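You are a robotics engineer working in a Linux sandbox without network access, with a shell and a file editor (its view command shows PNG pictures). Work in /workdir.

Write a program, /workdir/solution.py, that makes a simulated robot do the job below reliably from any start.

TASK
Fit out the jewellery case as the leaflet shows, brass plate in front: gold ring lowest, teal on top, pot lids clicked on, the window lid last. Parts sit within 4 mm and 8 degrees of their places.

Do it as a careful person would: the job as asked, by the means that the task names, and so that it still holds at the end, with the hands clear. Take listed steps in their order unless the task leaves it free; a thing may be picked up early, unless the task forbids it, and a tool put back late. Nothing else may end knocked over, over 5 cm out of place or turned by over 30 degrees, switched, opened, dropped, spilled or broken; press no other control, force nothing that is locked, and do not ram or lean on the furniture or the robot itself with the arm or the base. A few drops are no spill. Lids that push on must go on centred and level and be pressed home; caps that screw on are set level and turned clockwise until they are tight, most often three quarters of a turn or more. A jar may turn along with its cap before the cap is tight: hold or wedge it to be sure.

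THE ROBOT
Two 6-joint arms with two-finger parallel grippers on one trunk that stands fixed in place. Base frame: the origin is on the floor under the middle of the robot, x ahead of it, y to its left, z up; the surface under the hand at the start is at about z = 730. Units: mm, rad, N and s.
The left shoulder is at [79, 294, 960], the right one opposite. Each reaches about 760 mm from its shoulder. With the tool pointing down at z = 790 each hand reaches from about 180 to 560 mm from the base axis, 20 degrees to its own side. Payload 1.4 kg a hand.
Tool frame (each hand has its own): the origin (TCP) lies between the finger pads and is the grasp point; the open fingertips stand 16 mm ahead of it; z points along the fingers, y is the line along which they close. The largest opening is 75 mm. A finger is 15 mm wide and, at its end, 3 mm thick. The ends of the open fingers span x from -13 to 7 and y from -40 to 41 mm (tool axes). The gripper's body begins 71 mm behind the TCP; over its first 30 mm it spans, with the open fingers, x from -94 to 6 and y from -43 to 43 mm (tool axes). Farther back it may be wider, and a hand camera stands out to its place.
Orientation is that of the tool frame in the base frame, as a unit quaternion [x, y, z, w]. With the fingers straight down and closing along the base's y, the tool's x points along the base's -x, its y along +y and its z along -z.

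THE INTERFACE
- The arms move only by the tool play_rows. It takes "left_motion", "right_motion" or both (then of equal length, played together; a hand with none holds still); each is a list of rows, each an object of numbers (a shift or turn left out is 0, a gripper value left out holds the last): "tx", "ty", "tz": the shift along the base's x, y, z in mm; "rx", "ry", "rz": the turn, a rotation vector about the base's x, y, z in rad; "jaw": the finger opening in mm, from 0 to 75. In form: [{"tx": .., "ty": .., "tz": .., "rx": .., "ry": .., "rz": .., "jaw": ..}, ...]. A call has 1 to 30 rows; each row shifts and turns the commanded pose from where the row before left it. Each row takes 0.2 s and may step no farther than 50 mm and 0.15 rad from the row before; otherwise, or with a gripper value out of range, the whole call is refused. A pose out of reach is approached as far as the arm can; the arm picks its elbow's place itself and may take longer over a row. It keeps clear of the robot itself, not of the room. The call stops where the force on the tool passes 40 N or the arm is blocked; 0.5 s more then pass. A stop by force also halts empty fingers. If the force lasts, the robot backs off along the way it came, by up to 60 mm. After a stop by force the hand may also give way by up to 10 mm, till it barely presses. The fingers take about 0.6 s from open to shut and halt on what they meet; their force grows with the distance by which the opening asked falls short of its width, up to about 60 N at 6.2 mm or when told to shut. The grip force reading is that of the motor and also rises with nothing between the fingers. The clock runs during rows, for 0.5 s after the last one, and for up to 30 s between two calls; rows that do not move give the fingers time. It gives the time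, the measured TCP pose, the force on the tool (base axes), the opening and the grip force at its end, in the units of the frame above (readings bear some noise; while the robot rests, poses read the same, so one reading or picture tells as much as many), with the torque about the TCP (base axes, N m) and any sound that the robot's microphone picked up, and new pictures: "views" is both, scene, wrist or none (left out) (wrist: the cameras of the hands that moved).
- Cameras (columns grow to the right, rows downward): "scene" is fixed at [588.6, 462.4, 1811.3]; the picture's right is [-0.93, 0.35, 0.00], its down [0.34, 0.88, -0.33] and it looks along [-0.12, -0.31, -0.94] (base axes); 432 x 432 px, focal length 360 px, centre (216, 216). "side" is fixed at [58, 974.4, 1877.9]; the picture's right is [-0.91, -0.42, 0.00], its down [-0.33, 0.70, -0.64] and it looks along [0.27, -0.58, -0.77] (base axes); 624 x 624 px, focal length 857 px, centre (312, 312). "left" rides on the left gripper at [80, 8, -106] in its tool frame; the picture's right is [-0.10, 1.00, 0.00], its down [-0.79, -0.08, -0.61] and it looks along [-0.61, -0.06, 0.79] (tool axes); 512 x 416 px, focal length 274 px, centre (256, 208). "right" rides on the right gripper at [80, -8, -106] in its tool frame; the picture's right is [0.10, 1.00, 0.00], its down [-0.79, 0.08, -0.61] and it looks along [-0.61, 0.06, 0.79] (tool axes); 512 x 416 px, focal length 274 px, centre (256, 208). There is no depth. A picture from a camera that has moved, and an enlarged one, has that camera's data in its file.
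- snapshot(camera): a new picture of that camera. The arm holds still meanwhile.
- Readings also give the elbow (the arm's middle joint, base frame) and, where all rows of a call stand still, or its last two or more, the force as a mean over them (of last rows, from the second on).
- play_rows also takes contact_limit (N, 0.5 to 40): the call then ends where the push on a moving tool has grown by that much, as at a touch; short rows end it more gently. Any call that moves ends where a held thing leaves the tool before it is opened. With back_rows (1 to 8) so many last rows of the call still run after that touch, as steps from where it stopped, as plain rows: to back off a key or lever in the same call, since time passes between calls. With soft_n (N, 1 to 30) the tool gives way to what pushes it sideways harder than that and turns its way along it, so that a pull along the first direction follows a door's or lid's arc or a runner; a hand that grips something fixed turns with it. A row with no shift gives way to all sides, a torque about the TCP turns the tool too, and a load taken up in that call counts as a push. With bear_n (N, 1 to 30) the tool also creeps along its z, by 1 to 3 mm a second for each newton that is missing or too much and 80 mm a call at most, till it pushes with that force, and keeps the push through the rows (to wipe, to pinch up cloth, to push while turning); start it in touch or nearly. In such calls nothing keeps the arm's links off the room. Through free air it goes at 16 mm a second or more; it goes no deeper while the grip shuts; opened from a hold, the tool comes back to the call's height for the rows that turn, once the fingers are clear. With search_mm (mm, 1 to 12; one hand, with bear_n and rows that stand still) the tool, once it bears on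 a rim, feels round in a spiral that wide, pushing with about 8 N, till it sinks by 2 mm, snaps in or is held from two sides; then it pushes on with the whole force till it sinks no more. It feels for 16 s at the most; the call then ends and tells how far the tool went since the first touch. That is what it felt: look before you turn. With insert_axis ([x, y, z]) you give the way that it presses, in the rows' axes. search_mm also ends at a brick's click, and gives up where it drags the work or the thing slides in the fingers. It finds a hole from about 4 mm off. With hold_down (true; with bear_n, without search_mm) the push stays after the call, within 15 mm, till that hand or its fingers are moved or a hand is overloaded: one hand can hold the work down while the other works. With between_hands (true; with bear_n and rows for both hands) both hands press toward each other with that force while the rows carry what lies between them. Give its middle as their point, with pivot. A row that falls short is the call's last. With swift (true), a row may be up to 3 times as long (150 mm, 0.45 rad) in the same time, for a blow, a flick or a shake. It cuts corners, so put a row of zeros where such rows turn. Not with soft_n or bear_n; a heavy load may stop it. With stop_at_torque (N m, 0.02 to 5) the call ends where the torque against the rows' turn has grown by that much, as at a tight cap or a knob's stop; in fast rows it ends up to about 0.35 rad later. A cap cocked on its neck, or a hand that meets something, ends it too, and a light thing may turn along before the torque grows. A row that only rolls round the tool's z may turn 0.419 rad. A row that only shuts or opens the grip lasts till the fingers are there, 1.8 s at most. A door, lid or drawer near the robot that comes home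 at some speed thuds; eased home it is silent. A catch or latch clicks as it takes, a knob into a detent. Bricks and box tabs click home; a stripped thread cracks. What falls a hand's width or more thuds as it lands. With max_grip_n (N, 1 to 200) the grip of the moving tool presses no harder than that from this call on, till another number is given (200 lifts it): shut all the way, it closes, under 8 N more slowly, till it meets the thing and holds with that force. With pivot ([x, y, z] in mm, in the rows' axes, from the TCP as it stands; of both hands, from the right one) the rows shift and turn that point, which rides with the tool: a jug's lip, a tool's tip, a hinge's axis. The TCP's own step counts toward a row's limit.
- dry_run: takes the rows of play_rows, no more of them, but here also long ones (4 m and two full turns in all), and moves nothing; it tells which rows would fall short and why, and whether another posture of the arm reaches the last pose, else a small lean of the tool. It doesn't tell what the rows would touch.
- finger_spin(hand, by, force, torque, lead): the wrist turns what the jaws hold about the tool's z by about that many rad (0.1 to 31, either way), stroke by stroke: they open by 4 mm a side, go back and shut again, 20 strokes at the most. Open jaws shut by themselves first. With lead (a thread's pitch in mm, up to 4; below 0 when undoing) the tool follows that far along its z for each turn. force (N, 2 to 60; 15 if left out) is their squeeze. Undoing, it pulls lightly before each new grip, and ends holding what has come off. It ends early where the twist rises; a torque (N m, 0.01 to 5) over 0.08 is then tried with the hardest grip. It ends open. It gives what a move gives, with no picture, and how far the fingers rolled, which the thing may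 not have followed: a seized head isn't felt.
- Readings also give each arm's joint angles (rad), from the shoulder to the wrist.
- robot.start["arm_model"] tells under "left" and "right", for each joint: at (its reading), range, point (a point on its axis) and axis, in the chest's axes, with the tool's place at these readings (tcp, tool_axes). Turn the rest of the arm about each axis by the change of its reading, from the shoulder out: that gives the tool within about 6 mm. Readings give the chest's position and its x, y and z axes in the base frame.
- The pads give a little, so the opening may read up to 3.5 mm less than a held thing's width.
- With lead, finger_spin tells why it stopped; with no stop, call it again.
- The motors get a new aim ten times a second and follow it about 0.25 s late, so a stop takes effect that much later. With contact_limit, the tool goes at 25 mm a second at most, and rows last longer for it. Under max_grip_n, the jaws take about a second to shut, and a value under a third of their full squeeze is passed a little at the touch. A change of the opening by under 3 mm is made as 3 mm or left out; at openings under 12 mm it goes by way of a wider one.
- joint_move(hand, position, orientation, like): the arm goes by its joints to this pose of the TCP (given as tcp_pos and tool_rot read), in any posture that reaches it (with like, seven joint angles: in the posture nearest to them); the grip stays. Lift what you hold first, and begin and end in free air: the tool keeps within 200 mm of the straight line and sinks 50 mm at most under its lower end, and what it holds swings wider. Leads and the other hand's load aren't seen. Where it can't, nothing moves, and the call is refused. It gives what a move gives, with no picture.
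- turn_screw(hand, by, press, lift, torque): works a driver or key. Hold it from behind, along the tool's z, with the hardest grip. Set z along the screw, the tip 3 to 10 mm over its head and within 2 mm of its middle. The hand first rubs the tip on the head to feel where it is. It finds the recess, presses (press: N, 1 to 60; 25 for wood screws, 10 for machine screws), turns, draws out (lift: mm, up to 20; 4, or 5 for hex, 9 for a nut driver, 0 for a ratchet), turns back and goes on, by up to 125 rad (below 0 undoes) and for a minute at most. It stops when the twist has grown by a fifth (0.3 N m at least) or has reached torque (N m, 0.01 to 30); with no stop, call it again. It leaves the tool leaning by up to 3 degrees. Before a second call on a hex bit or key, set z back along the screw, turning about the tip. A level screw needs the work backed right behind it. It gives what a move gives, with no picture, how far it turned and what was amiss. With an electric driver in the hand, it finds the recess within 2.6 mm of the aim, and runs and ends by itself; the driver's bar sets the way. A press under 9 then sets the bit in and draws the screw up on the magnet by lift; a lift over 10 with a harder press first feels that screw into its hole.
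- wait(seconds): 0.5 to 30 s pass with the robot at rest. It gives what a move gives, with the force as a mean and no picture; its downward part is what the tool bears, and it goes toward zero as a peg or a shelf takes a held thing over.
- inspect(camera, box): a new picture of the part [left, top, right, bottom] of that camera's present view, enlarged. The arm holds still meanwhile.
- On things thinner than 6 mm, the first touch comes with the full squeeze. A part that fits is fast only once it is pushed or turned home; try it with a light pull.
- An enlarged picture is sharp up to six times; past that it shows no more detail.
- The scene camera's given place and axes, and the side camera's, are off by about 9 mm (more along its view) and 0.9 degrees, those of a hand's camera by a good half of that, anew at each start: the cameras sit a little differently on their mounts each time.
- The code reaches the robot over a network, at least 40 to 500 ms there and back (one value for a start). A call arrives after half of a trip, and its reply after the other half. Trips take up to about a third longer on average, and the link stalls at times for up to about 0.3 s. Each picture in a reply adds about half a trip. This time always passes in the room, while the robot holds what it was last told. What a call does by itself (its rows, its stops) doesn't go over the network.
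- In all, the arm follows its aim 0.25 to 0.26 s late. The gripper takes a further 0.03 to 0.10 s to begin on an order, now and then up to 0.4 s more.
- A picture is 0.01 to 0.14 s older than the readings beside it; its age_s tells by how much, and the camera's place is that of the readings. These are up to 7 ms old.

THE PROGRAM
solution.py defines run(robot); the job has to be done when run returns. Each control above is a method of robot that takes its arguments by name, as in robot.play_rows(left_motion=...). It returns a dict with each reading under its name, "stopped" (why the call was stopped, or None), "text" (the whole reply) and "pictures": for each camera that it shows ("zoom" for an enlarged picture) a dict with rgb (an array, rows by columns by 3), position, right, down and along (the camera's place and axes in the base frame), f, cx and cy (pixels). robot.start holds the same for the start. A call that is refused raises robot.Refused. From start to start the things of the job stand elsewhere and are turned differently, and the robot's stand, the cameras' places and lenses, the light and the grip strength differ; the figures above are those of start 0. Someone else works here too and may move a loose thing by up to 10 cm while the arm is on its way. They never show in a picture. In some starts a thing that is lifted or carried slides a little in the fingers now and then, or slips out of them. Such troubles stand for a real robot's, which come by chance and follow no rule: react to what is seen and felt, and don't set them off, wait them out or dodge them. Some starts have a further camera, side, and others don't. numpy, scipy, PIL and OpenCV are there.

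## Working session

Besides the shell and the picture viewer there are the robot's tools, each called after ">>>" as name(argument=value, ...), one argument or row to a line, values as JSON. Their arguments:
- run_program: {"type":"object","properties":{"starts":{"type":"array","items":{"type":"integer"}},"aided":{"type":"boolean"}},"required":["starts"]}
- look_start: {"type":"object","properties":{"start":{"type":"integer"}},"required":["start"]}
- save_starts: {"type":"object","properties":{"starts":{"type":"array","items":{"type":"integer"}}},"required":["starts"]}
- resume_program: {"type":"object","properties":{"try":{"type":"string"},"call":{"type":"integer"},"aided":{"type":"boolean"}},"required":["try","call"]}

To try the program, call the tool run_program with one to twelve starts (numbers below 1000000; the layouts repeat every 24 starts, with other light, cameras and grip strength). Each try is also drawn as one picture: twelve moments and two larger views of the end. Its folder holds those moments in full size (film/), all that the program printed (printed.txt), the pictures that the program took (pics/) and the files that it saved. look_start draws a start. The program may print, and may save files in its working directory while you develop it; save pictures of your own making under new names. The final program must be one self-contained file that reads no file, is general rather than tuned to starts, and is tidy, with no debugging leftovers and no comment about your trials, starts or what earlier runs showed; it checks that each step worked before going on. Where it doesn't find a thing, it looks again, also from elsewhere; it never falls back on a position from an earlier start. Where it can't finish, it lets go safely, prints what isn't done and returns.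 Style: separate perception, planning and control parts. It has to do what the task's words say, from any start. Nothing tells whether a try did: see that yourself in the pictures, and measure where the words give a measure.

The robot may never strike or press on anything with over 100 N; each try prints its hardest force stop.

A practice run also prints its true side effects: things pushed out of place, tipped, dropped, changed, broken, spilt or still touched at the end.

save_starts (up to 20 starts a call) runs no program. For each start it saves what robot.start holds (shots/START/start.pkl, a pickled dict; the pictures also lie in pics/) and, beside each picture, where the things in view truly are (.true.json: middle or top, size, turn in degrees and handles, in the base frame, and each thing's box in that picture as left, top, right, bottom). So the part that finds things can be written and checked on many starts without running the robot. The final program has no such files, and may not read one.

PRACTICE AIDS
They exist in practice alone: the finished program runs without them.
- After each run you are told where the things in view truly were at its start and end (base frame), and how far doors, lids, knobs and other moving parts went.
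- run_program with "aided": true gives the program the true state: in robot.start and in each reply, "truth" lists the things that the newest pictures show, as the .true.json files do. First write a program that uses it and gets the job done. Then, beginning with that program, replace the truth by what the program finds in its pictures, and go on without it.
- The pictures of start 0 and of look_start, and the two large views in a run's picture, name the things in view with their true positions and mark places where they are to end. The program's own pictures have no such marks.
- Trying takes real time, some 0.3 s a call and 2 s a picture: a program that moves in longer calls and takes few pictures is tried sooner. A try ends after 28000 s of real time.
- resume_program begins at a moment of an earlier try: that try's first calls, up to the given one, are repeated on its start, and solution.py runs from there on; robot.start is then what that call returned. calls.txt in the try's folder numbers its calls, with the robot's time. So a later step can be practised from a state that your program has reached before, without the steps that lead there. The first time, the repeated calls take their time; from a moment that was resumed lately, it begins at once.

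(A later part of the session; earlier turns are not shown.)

```bash
cd /workdir && wc -l src/*.py && cat src/00_base.py src/12_things.py src/60_hand.py
```

```text
   104 src/00_base.py
   217 src/10_shapes.py
   240 src/12_things.py
   135 src/20_arm.py
   101 src/22_calib.py
   178 src/30_view.py
   142 src/40_survey.py
   301 src/50_plan.py
   265 src/60_hand.py
   441 src/70_job.py
  2124 total
"""Fit out the jewellery case as its leaflet shows.

Lengths are in mm and angles in rad; poses are 4 x 4 matrices in the base frame.
The parts of the program, in order: geometry, models of the things and of the arms,
perception, planning, control, and the job itself.
"""
import copy
import itertools
from collections import namedtuple
from functools import cached_property

import cv2
import numpy as np
from scipy.ndimage import gaussian_filter1d
from scipy.optimize import least_squares
from scipy.spatial.transform import Rotation


class Trouble(Exception):
    """A step did not work out."""


class OutOfReach(Trouble):
    """The robot would not go where it was told."""


# ============================================================================ geometry

X, Y, Z = np.eye(3)
DEG = np.pi / 180
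norm = np.linalg.norm


def frame(rotation=np.eye(3), origin=(0, 0, 0)):
    pose = np.eye(4)
    pose[:3, :3], pose[:3, 3] = rotation, origin
    return pose


def shift(vector):
    return frame(origin=vector)


def turn(vector, about=(0, 0, 0)):
    """The motion that turns by a rotation vector about a point."""
    rotation = Rotation.from_rotvec(vector).as_matrix()
    return frame(rotation, about - rotation @ about)


def inverse(pose):
    return frame(pose[:3, :3].T, -pose[:3, :3].T @ pose[:3, 3])


def apply(pose, points):
    """Points moved by one pose, or by each of many."""
    moved = np.asarray(points) @ np.swapaxes(pose[..., :3, :3], -1, -2)
    return moved + (pose[:, None, :3, 3] if pose.ndim == 3 else pose[:3, 3])


def nudged(pose, step):
    """The pose shifted by step[:3] and turned about its own origin by step[3:]."""
    return shift(step[:3]) @ turn(step[3:], pose[:3, 3]) @ pose


def difference(goal, pose):
    """The step for which nudged(pose, step) is the goal."""
    spin = Rotation.from_matrix(goal[:3, :3] @ pose[:3, :3].T).as_rotvec()
    return np.r_[goal[:3, 3] - pose[:3, 3], spin]


def unit(vectors):
    return vectors / (norm(vectors, axis=-1, keepdims=True) + 1e-12)


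def wrap(angle, period=2 * np.pi):
    return (angle + period / 2) % period - period / 2


def yaw_of(pose):
    return np.arctan2(pose[1, 0] - pose[0, 1], pose[0, 0] + pose[1, 1])


def tilt_of(pose):
    return np.arccos(np.clip(pose[2, 2], -1, 1))


def standing(x, y, z, yaw=0.0):
    return shift([x, y, z]) @ turn(Z * yaw)


def tool_axes(yaw, lean, side=0.0):
    """The tool pointing down, tipped outward toward the direction yaw, and then sideways."""
    return turn(Z * yaw) @ turn(-Y * lean) @ turn(X * side) @ turn(Y * np.pi)


def grid(*axes):
    return np.stack(np.meshgrid(*axes, indexing='ij'), -1).reshape(-1, len(axes))


def span(half, step):
    """Evenly spaced values from -half to half that include zero."""
    count = int(half / step + 1e-6)
    return np.arange(-count, count + 1) * step



MAT = 736.0

# The case frame: x away from the brass plate, y to the left, z up from the underside.
INNER_X, INNER_Y, FLOOR, RIB_TOP, RIM = 77.0, 112.0, 6.0, 34.0, 55.7
CROSSING, CELL_X, CELL_Y = 38.17, 39.75, 76.33
POT_SEATS = {'white': (-CELL_X, CELL_Y), 'red': (-CELL_X, 0), 'green': (-CELL_X, -CELL_Y)}
POST_SEAT = (CELL_X, 0)
RACK_SLOTS = (40, 0, -40)


def _case():
    shape = Shape().rectangle(85, 120, 0).rectangle(85, 120, RIM)
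    shape.rectangle(INNER_X, INNER_Y, FLOOR).rectangle(INNER_X, INNER_Y, RIM)
    shape.block((-85, -120, 0), (85, 120, FLOOR))
    for sign in (1, -1):
        shape.block((sign * INNER_X, -120, 0), (sign * 85, 120, RIM))
        shape.block((-85, sign * INNER_Y, 0), (85, sign * 120, RIM))
        for side in (1, -1):
            shape.line((side * 85, sign * 120, 0), (side * 85, sign * 120, RIM))
            shape.block((side * 3.1, sign * (INNER_Y - 3), 0), (side * 6.1, sign * INNER_Y, RIB_TOP))
            for y in (CROSSING, -CROSSING):
                shape.block((sign * (INNER_X - 3), y + side * 3.1, 0), (sign * INNER_X, y + side * 6.1, RIB_TOP))
    for seat in [*POT_SEATS.values(), POST_SEAT]:
        shape.arc(np.r_[seat, 7.6], 24.4, radius=1.4)
    return shape


def _divider(half, notches, mouth):
    """A plate along x with notches that run from its middle height to the edge at the height mouth."""
    shape = Shape().block((-half, -2.5, 0), (half, 2.5, 34), edges=True)
    for x, y in itertools.product(notches, (2.5, -2.5)):
        shape.line((x - 3, y, mouth), (x - 3, y, 17), (x + 3, y, 17), (x + 3, y, mouth))
        shape.line((x + 1.2 * y, -2.5, mouth), (x + 1.2 * y, 2.5, mouth))
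    return shape


def _rack():
    shape = Shape()
    for near, far in ((-60, -43.2), (-36.8, -3.2), (3.2, 36.8), (43.2, 60)):
        shape.block((near, -61, 0), (far, 61, 13.5), edges=True)
    return shape


def _roll():
    shape = Shape().block((-35.5, -10.5, 0), (35.5, 10.5, 25.5)).block((-35.5, -10.5, 2), (35.5, 10.5, 36), 10.5)
    shape.line((-35.5, 0, 25.5), (35.5, 0, 25.5), radius=10.5).rectangle(35.4, 10.4, 0.1)
    for sign in (1, -1):
        shape.arc(np.array([sign * 35.4, 0, 25.5]), 10.4, Y, Z, np.pi)
        for y in (10.4, -10.4):
            shape.line((sign * 35.4, y, 0), (sign * 35.4, y, 25.5))
    return shape


def _window_lid():
    shape = Shape().rectangle(85, 120, 7).rectangle(85, 120, 15).rectangle(63.2, 98.2, 15)
    for sign in (1, -1):
        shape.block((sign * 85, -120, 7), (sign * 63.2, 120, 15)).block((-85, sign * 120, 7), (85, sign * 98.2, 15))
        shape.block((sign * 76, -111, 0), (sign * 70, 111, 7)).block((-76, sign * 111, 0), (76, sign * 105, 7))
    return shape.tube(0, 11.4, 27.3, 38.6).circle(11.3, 38.7).circle(11.3, 27.3).tube(0, 5.7, 14, 27.3)


CASE, RACK = _case(), _rack()

Grasp = namedtuple('Grasp', 'pose width cost')


def pinches(width, tips, yaw=0.0, cost=0.0):
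    """Grasps from above at every lean, with the fingertips at each of the given points."""
    return [Grasp(shift(tip) @ tool_axes(yaw, lean) @ shift([-np.clip(10 * lean, -2, 2), 0, -Gripper.TIP]), width, cost)
            for tip in tips for lean in np.r_[np.arange(-30, 46, 7.5), 50, 55, 60] * DEG]


def pinches_round(width, centre, axes, cost):
    """Grasps of a middle point from all sides, closing along the y of the given axes."""
    return [Grasp(shift(centre) @ axes @ turn(Y * lean) @ turn(Z * flip) @ shift(-10 * Z), width, cost)
            for lean in np.arange(0, 360, 10) * DEG for flip in (0, np.pi)]


def rocked(edge, degrees, cost):
    """Poses tipped either way over a lower edge along x, from which a thing falls back on its foot."""
    return [(turn(-X * sign * angle * DEG, np.array(edge) * [1, sign, 1]), cost * angle)
            for angle in degrees for sign in (1, -1)]


def raised(variants, heights):
    """The variants, and each of them let go from some mm higher."""
    return [(shift(Z * height) @ pose, cost + 0.25 * height) for pose, cost in variants for height in (0, *heights)]


UPRIGHT = [(np.eye(4), 0.0)]


class Kind:
    """A kind of part and how it is handled.

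    order: into how many equal turns about z its symmetry divides.
    releases: poses, relative to its place, in which it may be let go, each with a cost.
    gates: heights at which it can catch on something, each with the axis along which it then has to give way.
    play: how well it has to be lined up there: along its x and y, and about z.
    feet: the points on which it catches.
    rests: the ways it may lie on the table.
    wobble: how far it may lean there.
    """

    def __init__(self, shape, order, grasps=(), gates=(), play=None, releases=UPRIGHT, rests=(np.eye(4),), wobble=0.02, squeeze=30, watched=False,
                 feet=((0, 0, 0),)):
        self.shape, self.grasps, self.gates, self.play, self.releases = shape, grasps, gates, play, releases
        self.rests, self.wobble, self.squeeze, self.watched, self.round = rests, wobble, squeeze, watched, order > 2
        self.feet = np.array(feet, float)
        self.twins = np.array([turn(Z * 2 * np.pi * k / order) for k in range(order)])
        self.radius = norm(shape.ridges[:, :2], axis=1).max() + shape.ridges[:, 6].max() * (not self.round)

    @property
    def snug(self):
        """Whether the place itself guides the part over the last few mm."""
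        return self not in (PILLOW, ROLL)

    @property
    def stride(self):
        """The length of the steps in which the part is lowered."""
        return 4.5 if self.watched or self is ROLL else 7.0

    @property
    def tolerance(self):
        """How exactly the part is to be lined up: along and about the axes of the base."""
        tilt = np.clip(0.7 / self.radius, 0.006, 0.02)
        return np.array([*self.play[:2], 1.0, tilt, tilt, min(self.play[2], 0.1)])


LONG_DIVIDER = Kind(_divider(111.5, [CROSSING, -CROSSING], 34), 2,
                    pinches(5, [(0, 0, 19)]) + pinches(5, [(x, 0, 19) for x in (18, -18)], cost=0.3)
                    + pinches(5, [(x, 0, 19) for x in (58, -58)], cost=1.5),
                    [(49.7, 0), (28, 1)], (0.5, 0.5, 0.004),
                    UPRIGHT + [(shift(Z * (28 - 1 / (angle * DEG))) @ turn(X * sign * angle * DEG), angle)
                               for angle in (2.5, 4, 5.5, 7, 9) for sign in (1, -1)], squeeze=55, watched=True,
                    feet=[(110, 0, 0), (-110, 0, 0)])
SHORT_DIVIDER = Kind(_divider(76.5, [0], 0), 2, pinches(5, [(x, 0, 19) for x in (17, -17, 24, -24)]),
                     [(49.7, 0), (28, 1), (17, 0)], (0.5, 0.5, 0.005), squeeze=55, watched=True, feet=[(75, 0, 0), (-75, 0, 0)])
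PILLOW = Kind(Shape().block((-31, -22, 0), (31, 22, 36.2), 10.4, edges=True), 2,
              pinches(44, [(0, 0, 16)]) + pinches(62, [(0, 0, 18)], np.pi / 2, cost=0.5)
              + pinches(44, [(-8, 0, 21)], cost=2) + pinches(62, [(0, -3, 21)], np.pi / 2, cost=2.5),
              [(49.7, 0)], (1.0, 1.0, 0.02), raised(UPRIGHT + rocked((0, 11.6, 10.4), (8, 16, 24), 0.08), (6, 12, 18)), wobble=0.08)
ROLL = Kind(_roll(), 2,
            pinches(21, [(0, 0, 18), (0, 0, 22)]) + pinches(21, [(x, 0, 20) for x in (12, -12)], cost=0.3)
            + pinches(21, [(-20, 0, 21)], cost=1.5) + pinches(71, [(0, -2, 23), (0, -2, 27)], np.pi / 2, cost=4)
            + pinches_round(71, (0, 0, 17), turn(Z * np.pi / 2), 3) + pinches_round(36, (0, 0, 18), turn(X * np.pi / 2), 1),
            [(49.7, 0), (34, 0)], (0.7, 0.7, 0.012), raised(UPRIGHT + rocked((0, 10.5, 0), (8, 13, 18), 0.06), (4, 8, 12, 16)),
            (np.eye(4), shift([0, 18, 10.5]) @ turn(X * np.pi / 2)), 0.08)
POST = Kind(Shape().tube(0, 22, 0, 7.5).tube(0, 7.5, 7.5, 40).circle(21.9, 7.4).circle(21.9, 0.1).circle(7.5, 7.5).circle(4.4, 44),
            24, pinches(15, [(0, 0, 22)]), [(49.7, 0), (3, 0)], (0.7, 0.7, 9), rests=(np.eye(4), turn(X * 0.26)), wobble=0.08)
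RING = Kind(Shape().tube(9, 12, 0.7, 8.3).circle(12, 8.3).circle(12, 0.7).circle(9, 8.3).circle(9, 0.7),
            24, pinches(24, [(0, 0, 2.8)]), [(37, 0)], (0.9, 0.9, 9), raised(UPRIGHT, (4, 8, 12)))
POT = Kind(Shape().tube(19, 22, 0, 32).tube(0, 21, 0, 3).circle(22, 31.8).circle(19, 31.8).circle(22, 0),
           24, pinches(44, [(0, 0, 16), (0, 0, 21)]), [(49.7, 0), (3, 0)], (0.7, 0.7, 9))
POT_LID = Kind(Shape().tube(0, 22, 6, 14).tube(0, 18.2, 0, 6).circle(22, 13.9).circle(22, 6).circle(18.1, 0.4).circle(6.6, 14),
               24, pinches(44, [(0, 0, 7.8)]), [(6, 0)], (0.5, 0.5, 9), watched=True)
WINDOW_LID = Kind(_window_lid(), 2, [grasp for yaw in np.arange(12) * np.pi / 12 for grasp in pinches(22.8, [(0, 0, 26)], yaw)],
                  [(7, 0)], (0.6, 0.6, 0.004), squeeze=55, watched=True, feet=[(73, 0, 0), (-73, 0, 0), (0, 108, 0), (0, -108, 0)])


class Part:
    """One part: where it belongs in the case, and where it was last seen."""

    def __init__(self, name, kind, colour, place, onto=()):
        self.name, self.kind, self.shape, self.colour, self.place, self.onto = name, kind, kind.shape, colour, place, onto
        self.pose, self.failures = None, []
        self.inside = self.racked = False

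    @property
    def body(self):
        return Body(self.shape, self.pose)


def leaflet_steps():
    """All parts, in the order in which the leaflet puts them in."""
    across = np.pi / 2
    parts = [Part('long divider', LONG_DIVIDER, 'pine', standing(0, 0, FLOOR, across))]
    parts += [Part('short divider', SHORT_DIVIDER, 'pine', standing(0, y, FLOOR)) for y in (-CROSSING, CROSSING)]
    post = Part('ring post', POST, 'black', standing(*POST_SEAT, FLOOR))
    parts += [Part('pillow', PILLOW, 'blue', standing(CELL_X, -CELL_Y, FLOOR, across)), post]
    parts += [Part('ring roll', ROLL, 'pink', standing(CELL_X, CELL_Y + y, FLOOR)) for y in (22, -21.3, 0.3)]
    parts += [Part(f'{colour} ring', RING, colour, standing(*POST_SEAT, FLOOR + 7.5 + 9 * level), [post])
              for level, colour in enumerate(('gold', 'silver', 'teal'))]
    pots = [Part(f'{colour} pot', POT, colour, standing(*seat, FLOOR)) for colour, seat in list(POT_SEATS.items())[::-1]]
    parts += pots + [Part(f'{pot.name} lid', POT_LID, pot.colour, shift(26 * Z) @ pot.place, [pot]) for pot in pots]
    return parts + [Part('window lid', WINDOW_LID, 'walnut', standing(0, 0, RIM - 7))]


class Scene:
    """What is known of the table: the case, the parts, and what else must not be touched."""

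    def __init__(self, case):
        self.case, self.table = case, case.copy()
        self.parts, self.rack = leaflet_steps(), None

    def add_rack(self, pose):
        self.rack = Body(RACK, pose)
        for part, x in zip(self.parts, RACK_SLOTS):
            part.pose, part.racked = pose @ standing(x, 0, 5, np.pi / 2), True

    def loaded_rack(self):
        """The rack and the dividers in it as one part."""
        back = inverse(self.rack.pose)
        shape = Assembly([Body(RACK, np.eye(4))] + [Body(part.shape, back @ part.pose) for part in self.parts if part.racked])
        rack = Part('divider rack', Kind(shape, 1), 'pine', None)
        rack.pose = self.rack.pose
        return rack

    def move_rack(self, pose):
        for part in self.parts:
            if part.racked:
                part.pose = pose @ inverse(self.rack.pose) @ part.pose
        self.rack = Body(RACK, pose)

    def move_case(self, pose):
        """Put the case, with all that is in it, at a new pose."""
        for part in self.parts:
            if part.inside:
                part.pose = pose @ inverse(self.case) @ part.pose
        self.case = pose

    def within_case(self, pose):
        return (np.abs(apply(inverse(self.case), pose[:3, 3])[:2]) < (85, 120)).all()

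    def bodies(self, but=None):
        known = [part.body for part in self.parts if part.pose is not None and part is not but]
        return [Body(CASE, self.case), *known, *filter(None, [self.rack])]

    def filled_case(self, but=None):
        """The case and its contents as one shape."""
        back = inverse(self.case)
        return Assembly([Body(CASE, np.eye(4))] + [Body(part.shape, back @ part.pose)
                                                   for part in self.parts if part.inside and part is not but])

    def leaflet_room(self, points):
        """How far points are from the leaflet, which leans back on its stand behind the case."""
        x, y, z = np.moveaxis(apply(inverse(self.table), points), -1, 0)
        return np.max([0.88 * (138 + 0.5 * z - x), y - 265, -225 - y, z - 290], axis=0)


# ============================================================================ control

STILL = np.zeros(6)


class Hand:
    """One arm with its gripper and camera. It is steered joint by joint, ahead of each joint's friction."""

    ROW_KEYS = ('tx', 'ty', 'tz', 'rx', 'ry', 'rz')
    ROW_GRAIN = np.repeat([10, 10000], 3)
    STIFFNESS = np.array([80, 80, 80, 10, 10, 10]) * 1e3
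    JERK = np.array([0.4, 0.8, 2.5, 0.4, 0.4, 0.4]) / 1e3

    def __init__(self, robot, side):
        self.robot, self.side = robot, side
        self.kinematics = Kinematics(robot.start, side)
        self.calibration = Calibration(self.kinematics, robot.start, side)
        self.friction = Friction(self.kinematics)
        self.motor = self.aim = self.kinematics.motor_angles(robot.start, side)
        self.command = self.kinematics.pose(self.aim)
        self.slack = self.heading = STILL
        self.grasp = self.load = self.partner = None
        self.reply, self.picture = robot.start, robot.start['pictures'][side]

    @property
    def q(self):
        return self.calibration.links(self.motor, self.slack)

    @property
    def pose(self):
        return self.kinematics.pose(self.q)

    @property
    def gap(self):
        return self.reply[f'{self.side}_finger_gap']

    @property
    def holding(self):
        return bool(self.grasp) and self.gap > max(self.grasp.width - 4.8, self.grasp.width / 2)

    @property
    def cargo(self):
        """Points round the held part, in the tool frame."""
        return apply(inverse(self.grasp.pose), self.load.shape.hull) if self.grasp else np.zeros((0, 3))

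    @property
    def force(self):
        return np.array(self.reply.get(f'{self.side}_mean force', self.reply[f'{self.side}_force']))

    @property
    def body(self):
        return Body(Gripper(self.gap), self.pose)

    def view(self):
        """What the hand's camera sees now."""
        if self.picture is None:
            self.picture = self.robot.snapshot(camera=self.side)['pictures'][self.side]
        return View(self.picture, self.pose @ self.calibration.mount, [self.body])

    def closeup(self, point, width=135):
        """An enlarged view of about so many mm round a point."""
        plain = View(self.robot.start['pictures'][self.side], self.pose @ self.calibration.mount, [self.body])
        half = plain.size / 2 * min(width * plain.scale(point) / plain.size[0], 1)
        middle = plain.project(point).clip(half, plain.size - half)
        box = np.r_[middle - half, middle + half].round().astype(int).tolist()
        return View(self.robot.inspect(camera=self.side, box=box)['pictures']['zoom'], plain.camera, plain.hands)

    def aim_for(self, q, direction):
        """The motor aims that bring the links to q, moving in the given directions (0: stay)."""
        motor = q - self.calibration.bias(q - self.calibration.offset) + self.calibration.play * direction
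        return motor + self.friction.lead(q, direction)

    def take_in(self, reply, direction=STILL):
        motor = self.kinematics.motor_angles(reply, self.side)
        drifted = np.clip(self.slack + (motor - self.motor) / np.maximum(self.calibration.play, 5e-4), -1, 1)
        self.reply, self.motor, self.slack = reply, motor, np.where(direction, direction, drifted)
        self.picture = (reply.get('pictures') or {}).get(self.side)

    def restart(self):
        """Give the robot the present posture as its aim, so that both count rows from the same pose again."""
        self.aim, self.heading = self.kinematics.confined(self.aim_for(self.q, STILL)), STILL
        self.command = pose = self.kinematics.pose(self.aim)
        log('   restart', self.side, pose[:3, 3]) #dev
        try:
            self.take_in(self.robot.joint_move(hand=self.side, position=pose[:3, 3].tolist(), like=list(self.reply[f'{self.side}_joint angles']),
                                               orientation=Rotation.from_matrix(pose[:3, :3]).as_quat().tolist()))
        except self.robot.Refused as refusal:
            raise Trouble(f'the {self.side} arm cannot go on: {refusal}') from refusal

    def play(self, aims, direction=STILL, jaw=None, look=False, **options):
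        """Send one row for each set of motor aims, and take in the readings."""
        rows = []
        for aim in aims:
            self.aim = self.kinematics.confined(aim)
            step = difference(self.kinematics.pose(self.aim), self.command)
            parts = int(max(norm(step[:3]) / 49, norm(step[3:]) / 0.148)) + 1
            step = np.round(step / parts * self.ROW_GRAIN) / self.ROW_GRAIN
            rows += [dict(zip(self.ROW_KEYS, step.tolist())) for _ in range(parts)]
            self.command = nudged(self.command, step * parts)
        if jaw is not None:
            rows[0]['jaw'] = float(np.clip(jaw, 0, 75))
        for first in range(0, len(rows), 30):
            shown = {'views': 'wrist'} if look and first + 30 >= len(rows) else {}
            reply = self.robot.play_rows(**{f'{self.side}_motion': rows[first:first + 30]}, **shown, **options)
            self.partner.take_in(reply)
            if reply['stopped'] or 'out of reach' in reply['text']:
                self.take_in(reply)
                self.restart()
                if reply['stopped']:
                    raise Trouble(f'the {self.side} arm stopped: {reply["stopped"]}')
                raise OutOfReach(f'the {self.side} arm fell short')
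        self.take_in(reply, direction)

    def follow(self, path, speed=32.0, free=True, **options):
        """Move along a list of joint angles at about so many mm a row, easing in at the end."""
        path = np.array([self.q, *path])
        poses = [self.kinematics.pose(q) for q in path]
        steps = np.array([difference(b, a) for a, b in itertools.pairwise(poses)])
        lengths = np.r_[0, np.cumsum(np.max([norm(steps[:, :3], axis=1), 280 * norm(steps[:, 3:], axis=1),
                                             200 * np.abs(np.diff(path, axis=0)).max(1)], axis=0) + 1e-6)]
        left, stride = [0.0], min(speed, 3.0)
        while left[-1] + 1.3 * stride < lengths[-1]:
            left.append(left[-1] + stride)
            stride = min(speed, stride * 1.9, (lengths[-1] - left[-1]) / 2 + 3)
        rows = np.array([np.interp(lengths[-1] - np.array(left[::-1]), lengths, column) for column in path.T]).T
        aims = [self.aim_for(path[0], 0.8 * np.sign(rows[0] - path[0]) * (np.abs(rows[0] - path[0]) > 0.002))]
        direction, mark, run = STILL, path[0], STILL
        for q in rows:
            moved = np.abs(q - mark) > 0.002
            heading = np.where(moved, np.sign(q - mark), direction)
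            run = np.where(heading == direction, run, 0) + np.abs(q - mark) * moved
            direction, mark = heading, np.where(moved, q, mark)
            aims.append(self.aim_for(q, direction))
        self.heading = direction
        self.play(aims + aims[-1:], direction * (run > 0.006), **options)
        if free and np.abs(self.q - path[-1]).max() < 0.025:
            self.friction.learn(self.q, direction * (run > 0.015), self.aim - self.motor)

    def go(self, poses, **options):
        """Move the tool through a list of poses."""
        self.follow([self.kinematics.nearest(pose) for pose in poses], **options)

    def travel(self, poses, **options):
        """Move through free air, and make sure of arriving."""
        try:
            self.go(poses, **options)
            if np.abs(self.q - self.kinematics.nearest(poses[-1])).max() < 0.035:
                return
            log('   off goal', (self.q - self.kinematics.solve(poses[-1])[0]) * 1e3) #dev
            self.restart()
        except OutOfReach:
            pass
        self.go(straight(self.pose, poses[-1]), **options)

    def set_jaw(self, opening, **options):
        self.play([self.aim], jaw=opening, **options)

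    def relax(self):
        """Stop pressing on whatever the tool touches."""
        self.heading = STILL
        self.play([self.aim_for(self.q, STILL)] * 2)

    def rise(self):
        """Stop pressing, and draw the hand straight up to where it can travel."""
        self.relax()
        self.go(straight(self.pose, hover_over(shift(Z * 10) @ self.pose, self.cargo)), speed=12, free=False)

    def miss(self, goal, point):
        """By how much the tool is off a goal: the shift that a point of it lacks, and the turn."""
        return np.r_[apply(goal, point) - apply(self.pose, point), difference(goal, self.pose)[3:]]

    def creep(self, goal, point, tolerance, elbow=True):
        """Make one small step to a goal, weighing the miss of a point on the tool and the turn by a tolerance.

        A joint that goes on in its last direction makes a surer step than one that has to turn round, and
        the elbow moves in jerks, so of all sets of joints the one is used that promises the least miss.
        """
        q, error = self.q, self.miss(goal, point) / tolerance
        rows = self.kinematics.jacobian(q, apply(self.pose, point)) / np.array(tolerance)[:, None]

        def step_with(used):
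            chosen = rows * used
            return np.linalg.solve(chosen.T @ chosen + np.eye(6) / 0.1 ** 2, chosen.T @ error)

        def promise(step):
            doubt = np.where(np.sign(step) == self.heading, self.JERK, 0.6 * self.friction.NOISE + self.JERK) * (step != 0)
            return np.sum((error - rows @ step) ** 2) + np.sum((rows * doubt) ** 2)

        step = min(map(step_with, grid(*[[0, 1]] * 2, [0, elbow], *[[0, 1]] * 3)[1:]), key=promise)
        step /= max(1, np.abs(step).max() / 0.06)
        direction = np.sign(step)
        fresh = self.aim_for(q + step, direction * np.where(np.abs(step) < 0.008, 0.9, 1.0))
        aim = np.where((direction == self.heading) | (direction == 0), self.aim + step, fresh)
        before = (self.side, self.heading, self.motor, self.aim, q, step) #dev
        self.heading = np.where(direction, direction, self.heading)
        # The robot ignores very small steps, so the shoulder is rocked within its friction on the way.
        self.play([aim - np.eye(6)[1] * 0.012 * (self.heading[1] or 1), aim, aim])
        _creeps.append((_R.calls, *before, self.motor, self.aim, self.q)) #dev

    def short_of(self, goal, point, height):
        """The pose from which a point on the tool sinks by a height to the goal without the elbow."""
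        q = self.kinematics.nearest(goal)
        rows = self.kinematics.jacobian(q, apply(goal, point)) * [1, 1, 0, 1, 1, 1] * np.repeat([1, 10], 3)[:, None]
        return self.kinematics.pose(q + np.linalg.lstsq(rows, np.r_[height * Z, 0, 0, 0], rcond=None)[0])

    def trim(self, goal, point, tolerance, tries=5):
        """Bring a point on the tool to where it is at the goal."""
        for _ in range(tries):
            if np.abs(self.miss(goal, point) / tolerance).max() < 1:
                break
            self.creep(goal, point, tolerance)
        log('   trim', _, self.miss(goal, point) * [1, 1, 1, 1e3, 1e3, 1e3]) #dev

    def sink(self, goal, point, tolerance, stride=4.0):
        """Lower a point on the tool to its goal step by step, until it is held up; gives how far it is short."""
        height = least = -self.miss(goal, point)[2]
        waits = 0
        while height > 1.2 and waits < 3:
            stage = shift(Z * max(height - (3 if waits else stride), 0)) @ goal
            self.creep(stage, point, tolerance)
            height = -self.miss(goal, point)[2]
            log('   sink %.1f' % height, self.miss(stage, point) * [1, 1, 1, 1e3, 1e3, 1e3], self.force[2]) #dev
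            waits = 0 if height < least - 1 else waits + 1 + (self.force[2] > 6.5)
            least = min(least, height)
        return height

    def rub(self, goals, feet, load=3.0):
        """Bear down on those of some points on the tool that are held up, and push them sideways to one goal after the other.

        Tells whether they have all dropped. The elbow, which cannot make fine steps, is left to its friction.
        """
        level, pushes = apply(self.pose, feet)[:, 2].max(), np.full(len(feet), 0.3)
        for goal in goals:
            courses = unit((apply(goal, feet) - apply(self.pose, feet)) * [1, 1, 0])
            for _ in range(8):
                here = apply(self.pose, feet)
                ways, caught = (apply(goal, feet) - here) * [1, 1, 0], here[:, 2] > level - 1.8
                log('   rub', ways[:, :2].ravel(), here[:, 2] - level, pushes, self.force[2]) #dev
                if not caught.any():
                    return True
                pushed = caught & (np.sum(ways * courses, axis=1) > 0.3)
                if not pushed.any():
                    break
                ways = unit(ways) * pushed[:, None]
                rows = np.array([self.kinematics.jacobian(self.q, point)[:3] for point in here]) * [1, 1, 0, 1, 1, 1]
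                wanted = np.where(caught[:, None], ways - 0.4 * Z, 0)
                step = np.linalg.lstsq(np.vstack([*rows, np.diag([600, 10, 10, 10, 10, 10])]), np.r_[wanted.ravel(), STILL], rcond=None)[0]
                self.heading = np.sign(step) * (np.abs(step) * norm(rows, axis=1).max(0) > 0.2)
                forces = ways * pushes[:, None] - np.outer(caught, Z) * load / caught.sum()
                aim = self.aim_for(self.q, self.heading) + sum(map(self.pushing, here, forces))
                self.play([(self.aim + aim) / 2, aim, aim, aim])
                pushes += 0.3 * (pushed & (np.sum((apply(self.pose, feet) - here) * ways, axis=1) < 0.4))
            pushes = np.maximum(pushes - 0.3, 0.3)
        return False

    def pushing(self, point, force):
        """By how much the aims have to change for a point on the tool to push with a further force."""
        return self.kinematics.jacobian(self.q, point)[:3].T @ force / self.STIFFNESS

    def press(self, point, force):
        """Push with a point on the tool, with a further force that grows slowly; tells whether a click was heard."""
        self.play([self.aim + share * self.pushing(point, force) for share in (0.25, 0.5, 0.75, 1, 1, 1)])
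        return 'click' in self.reply['text']
```

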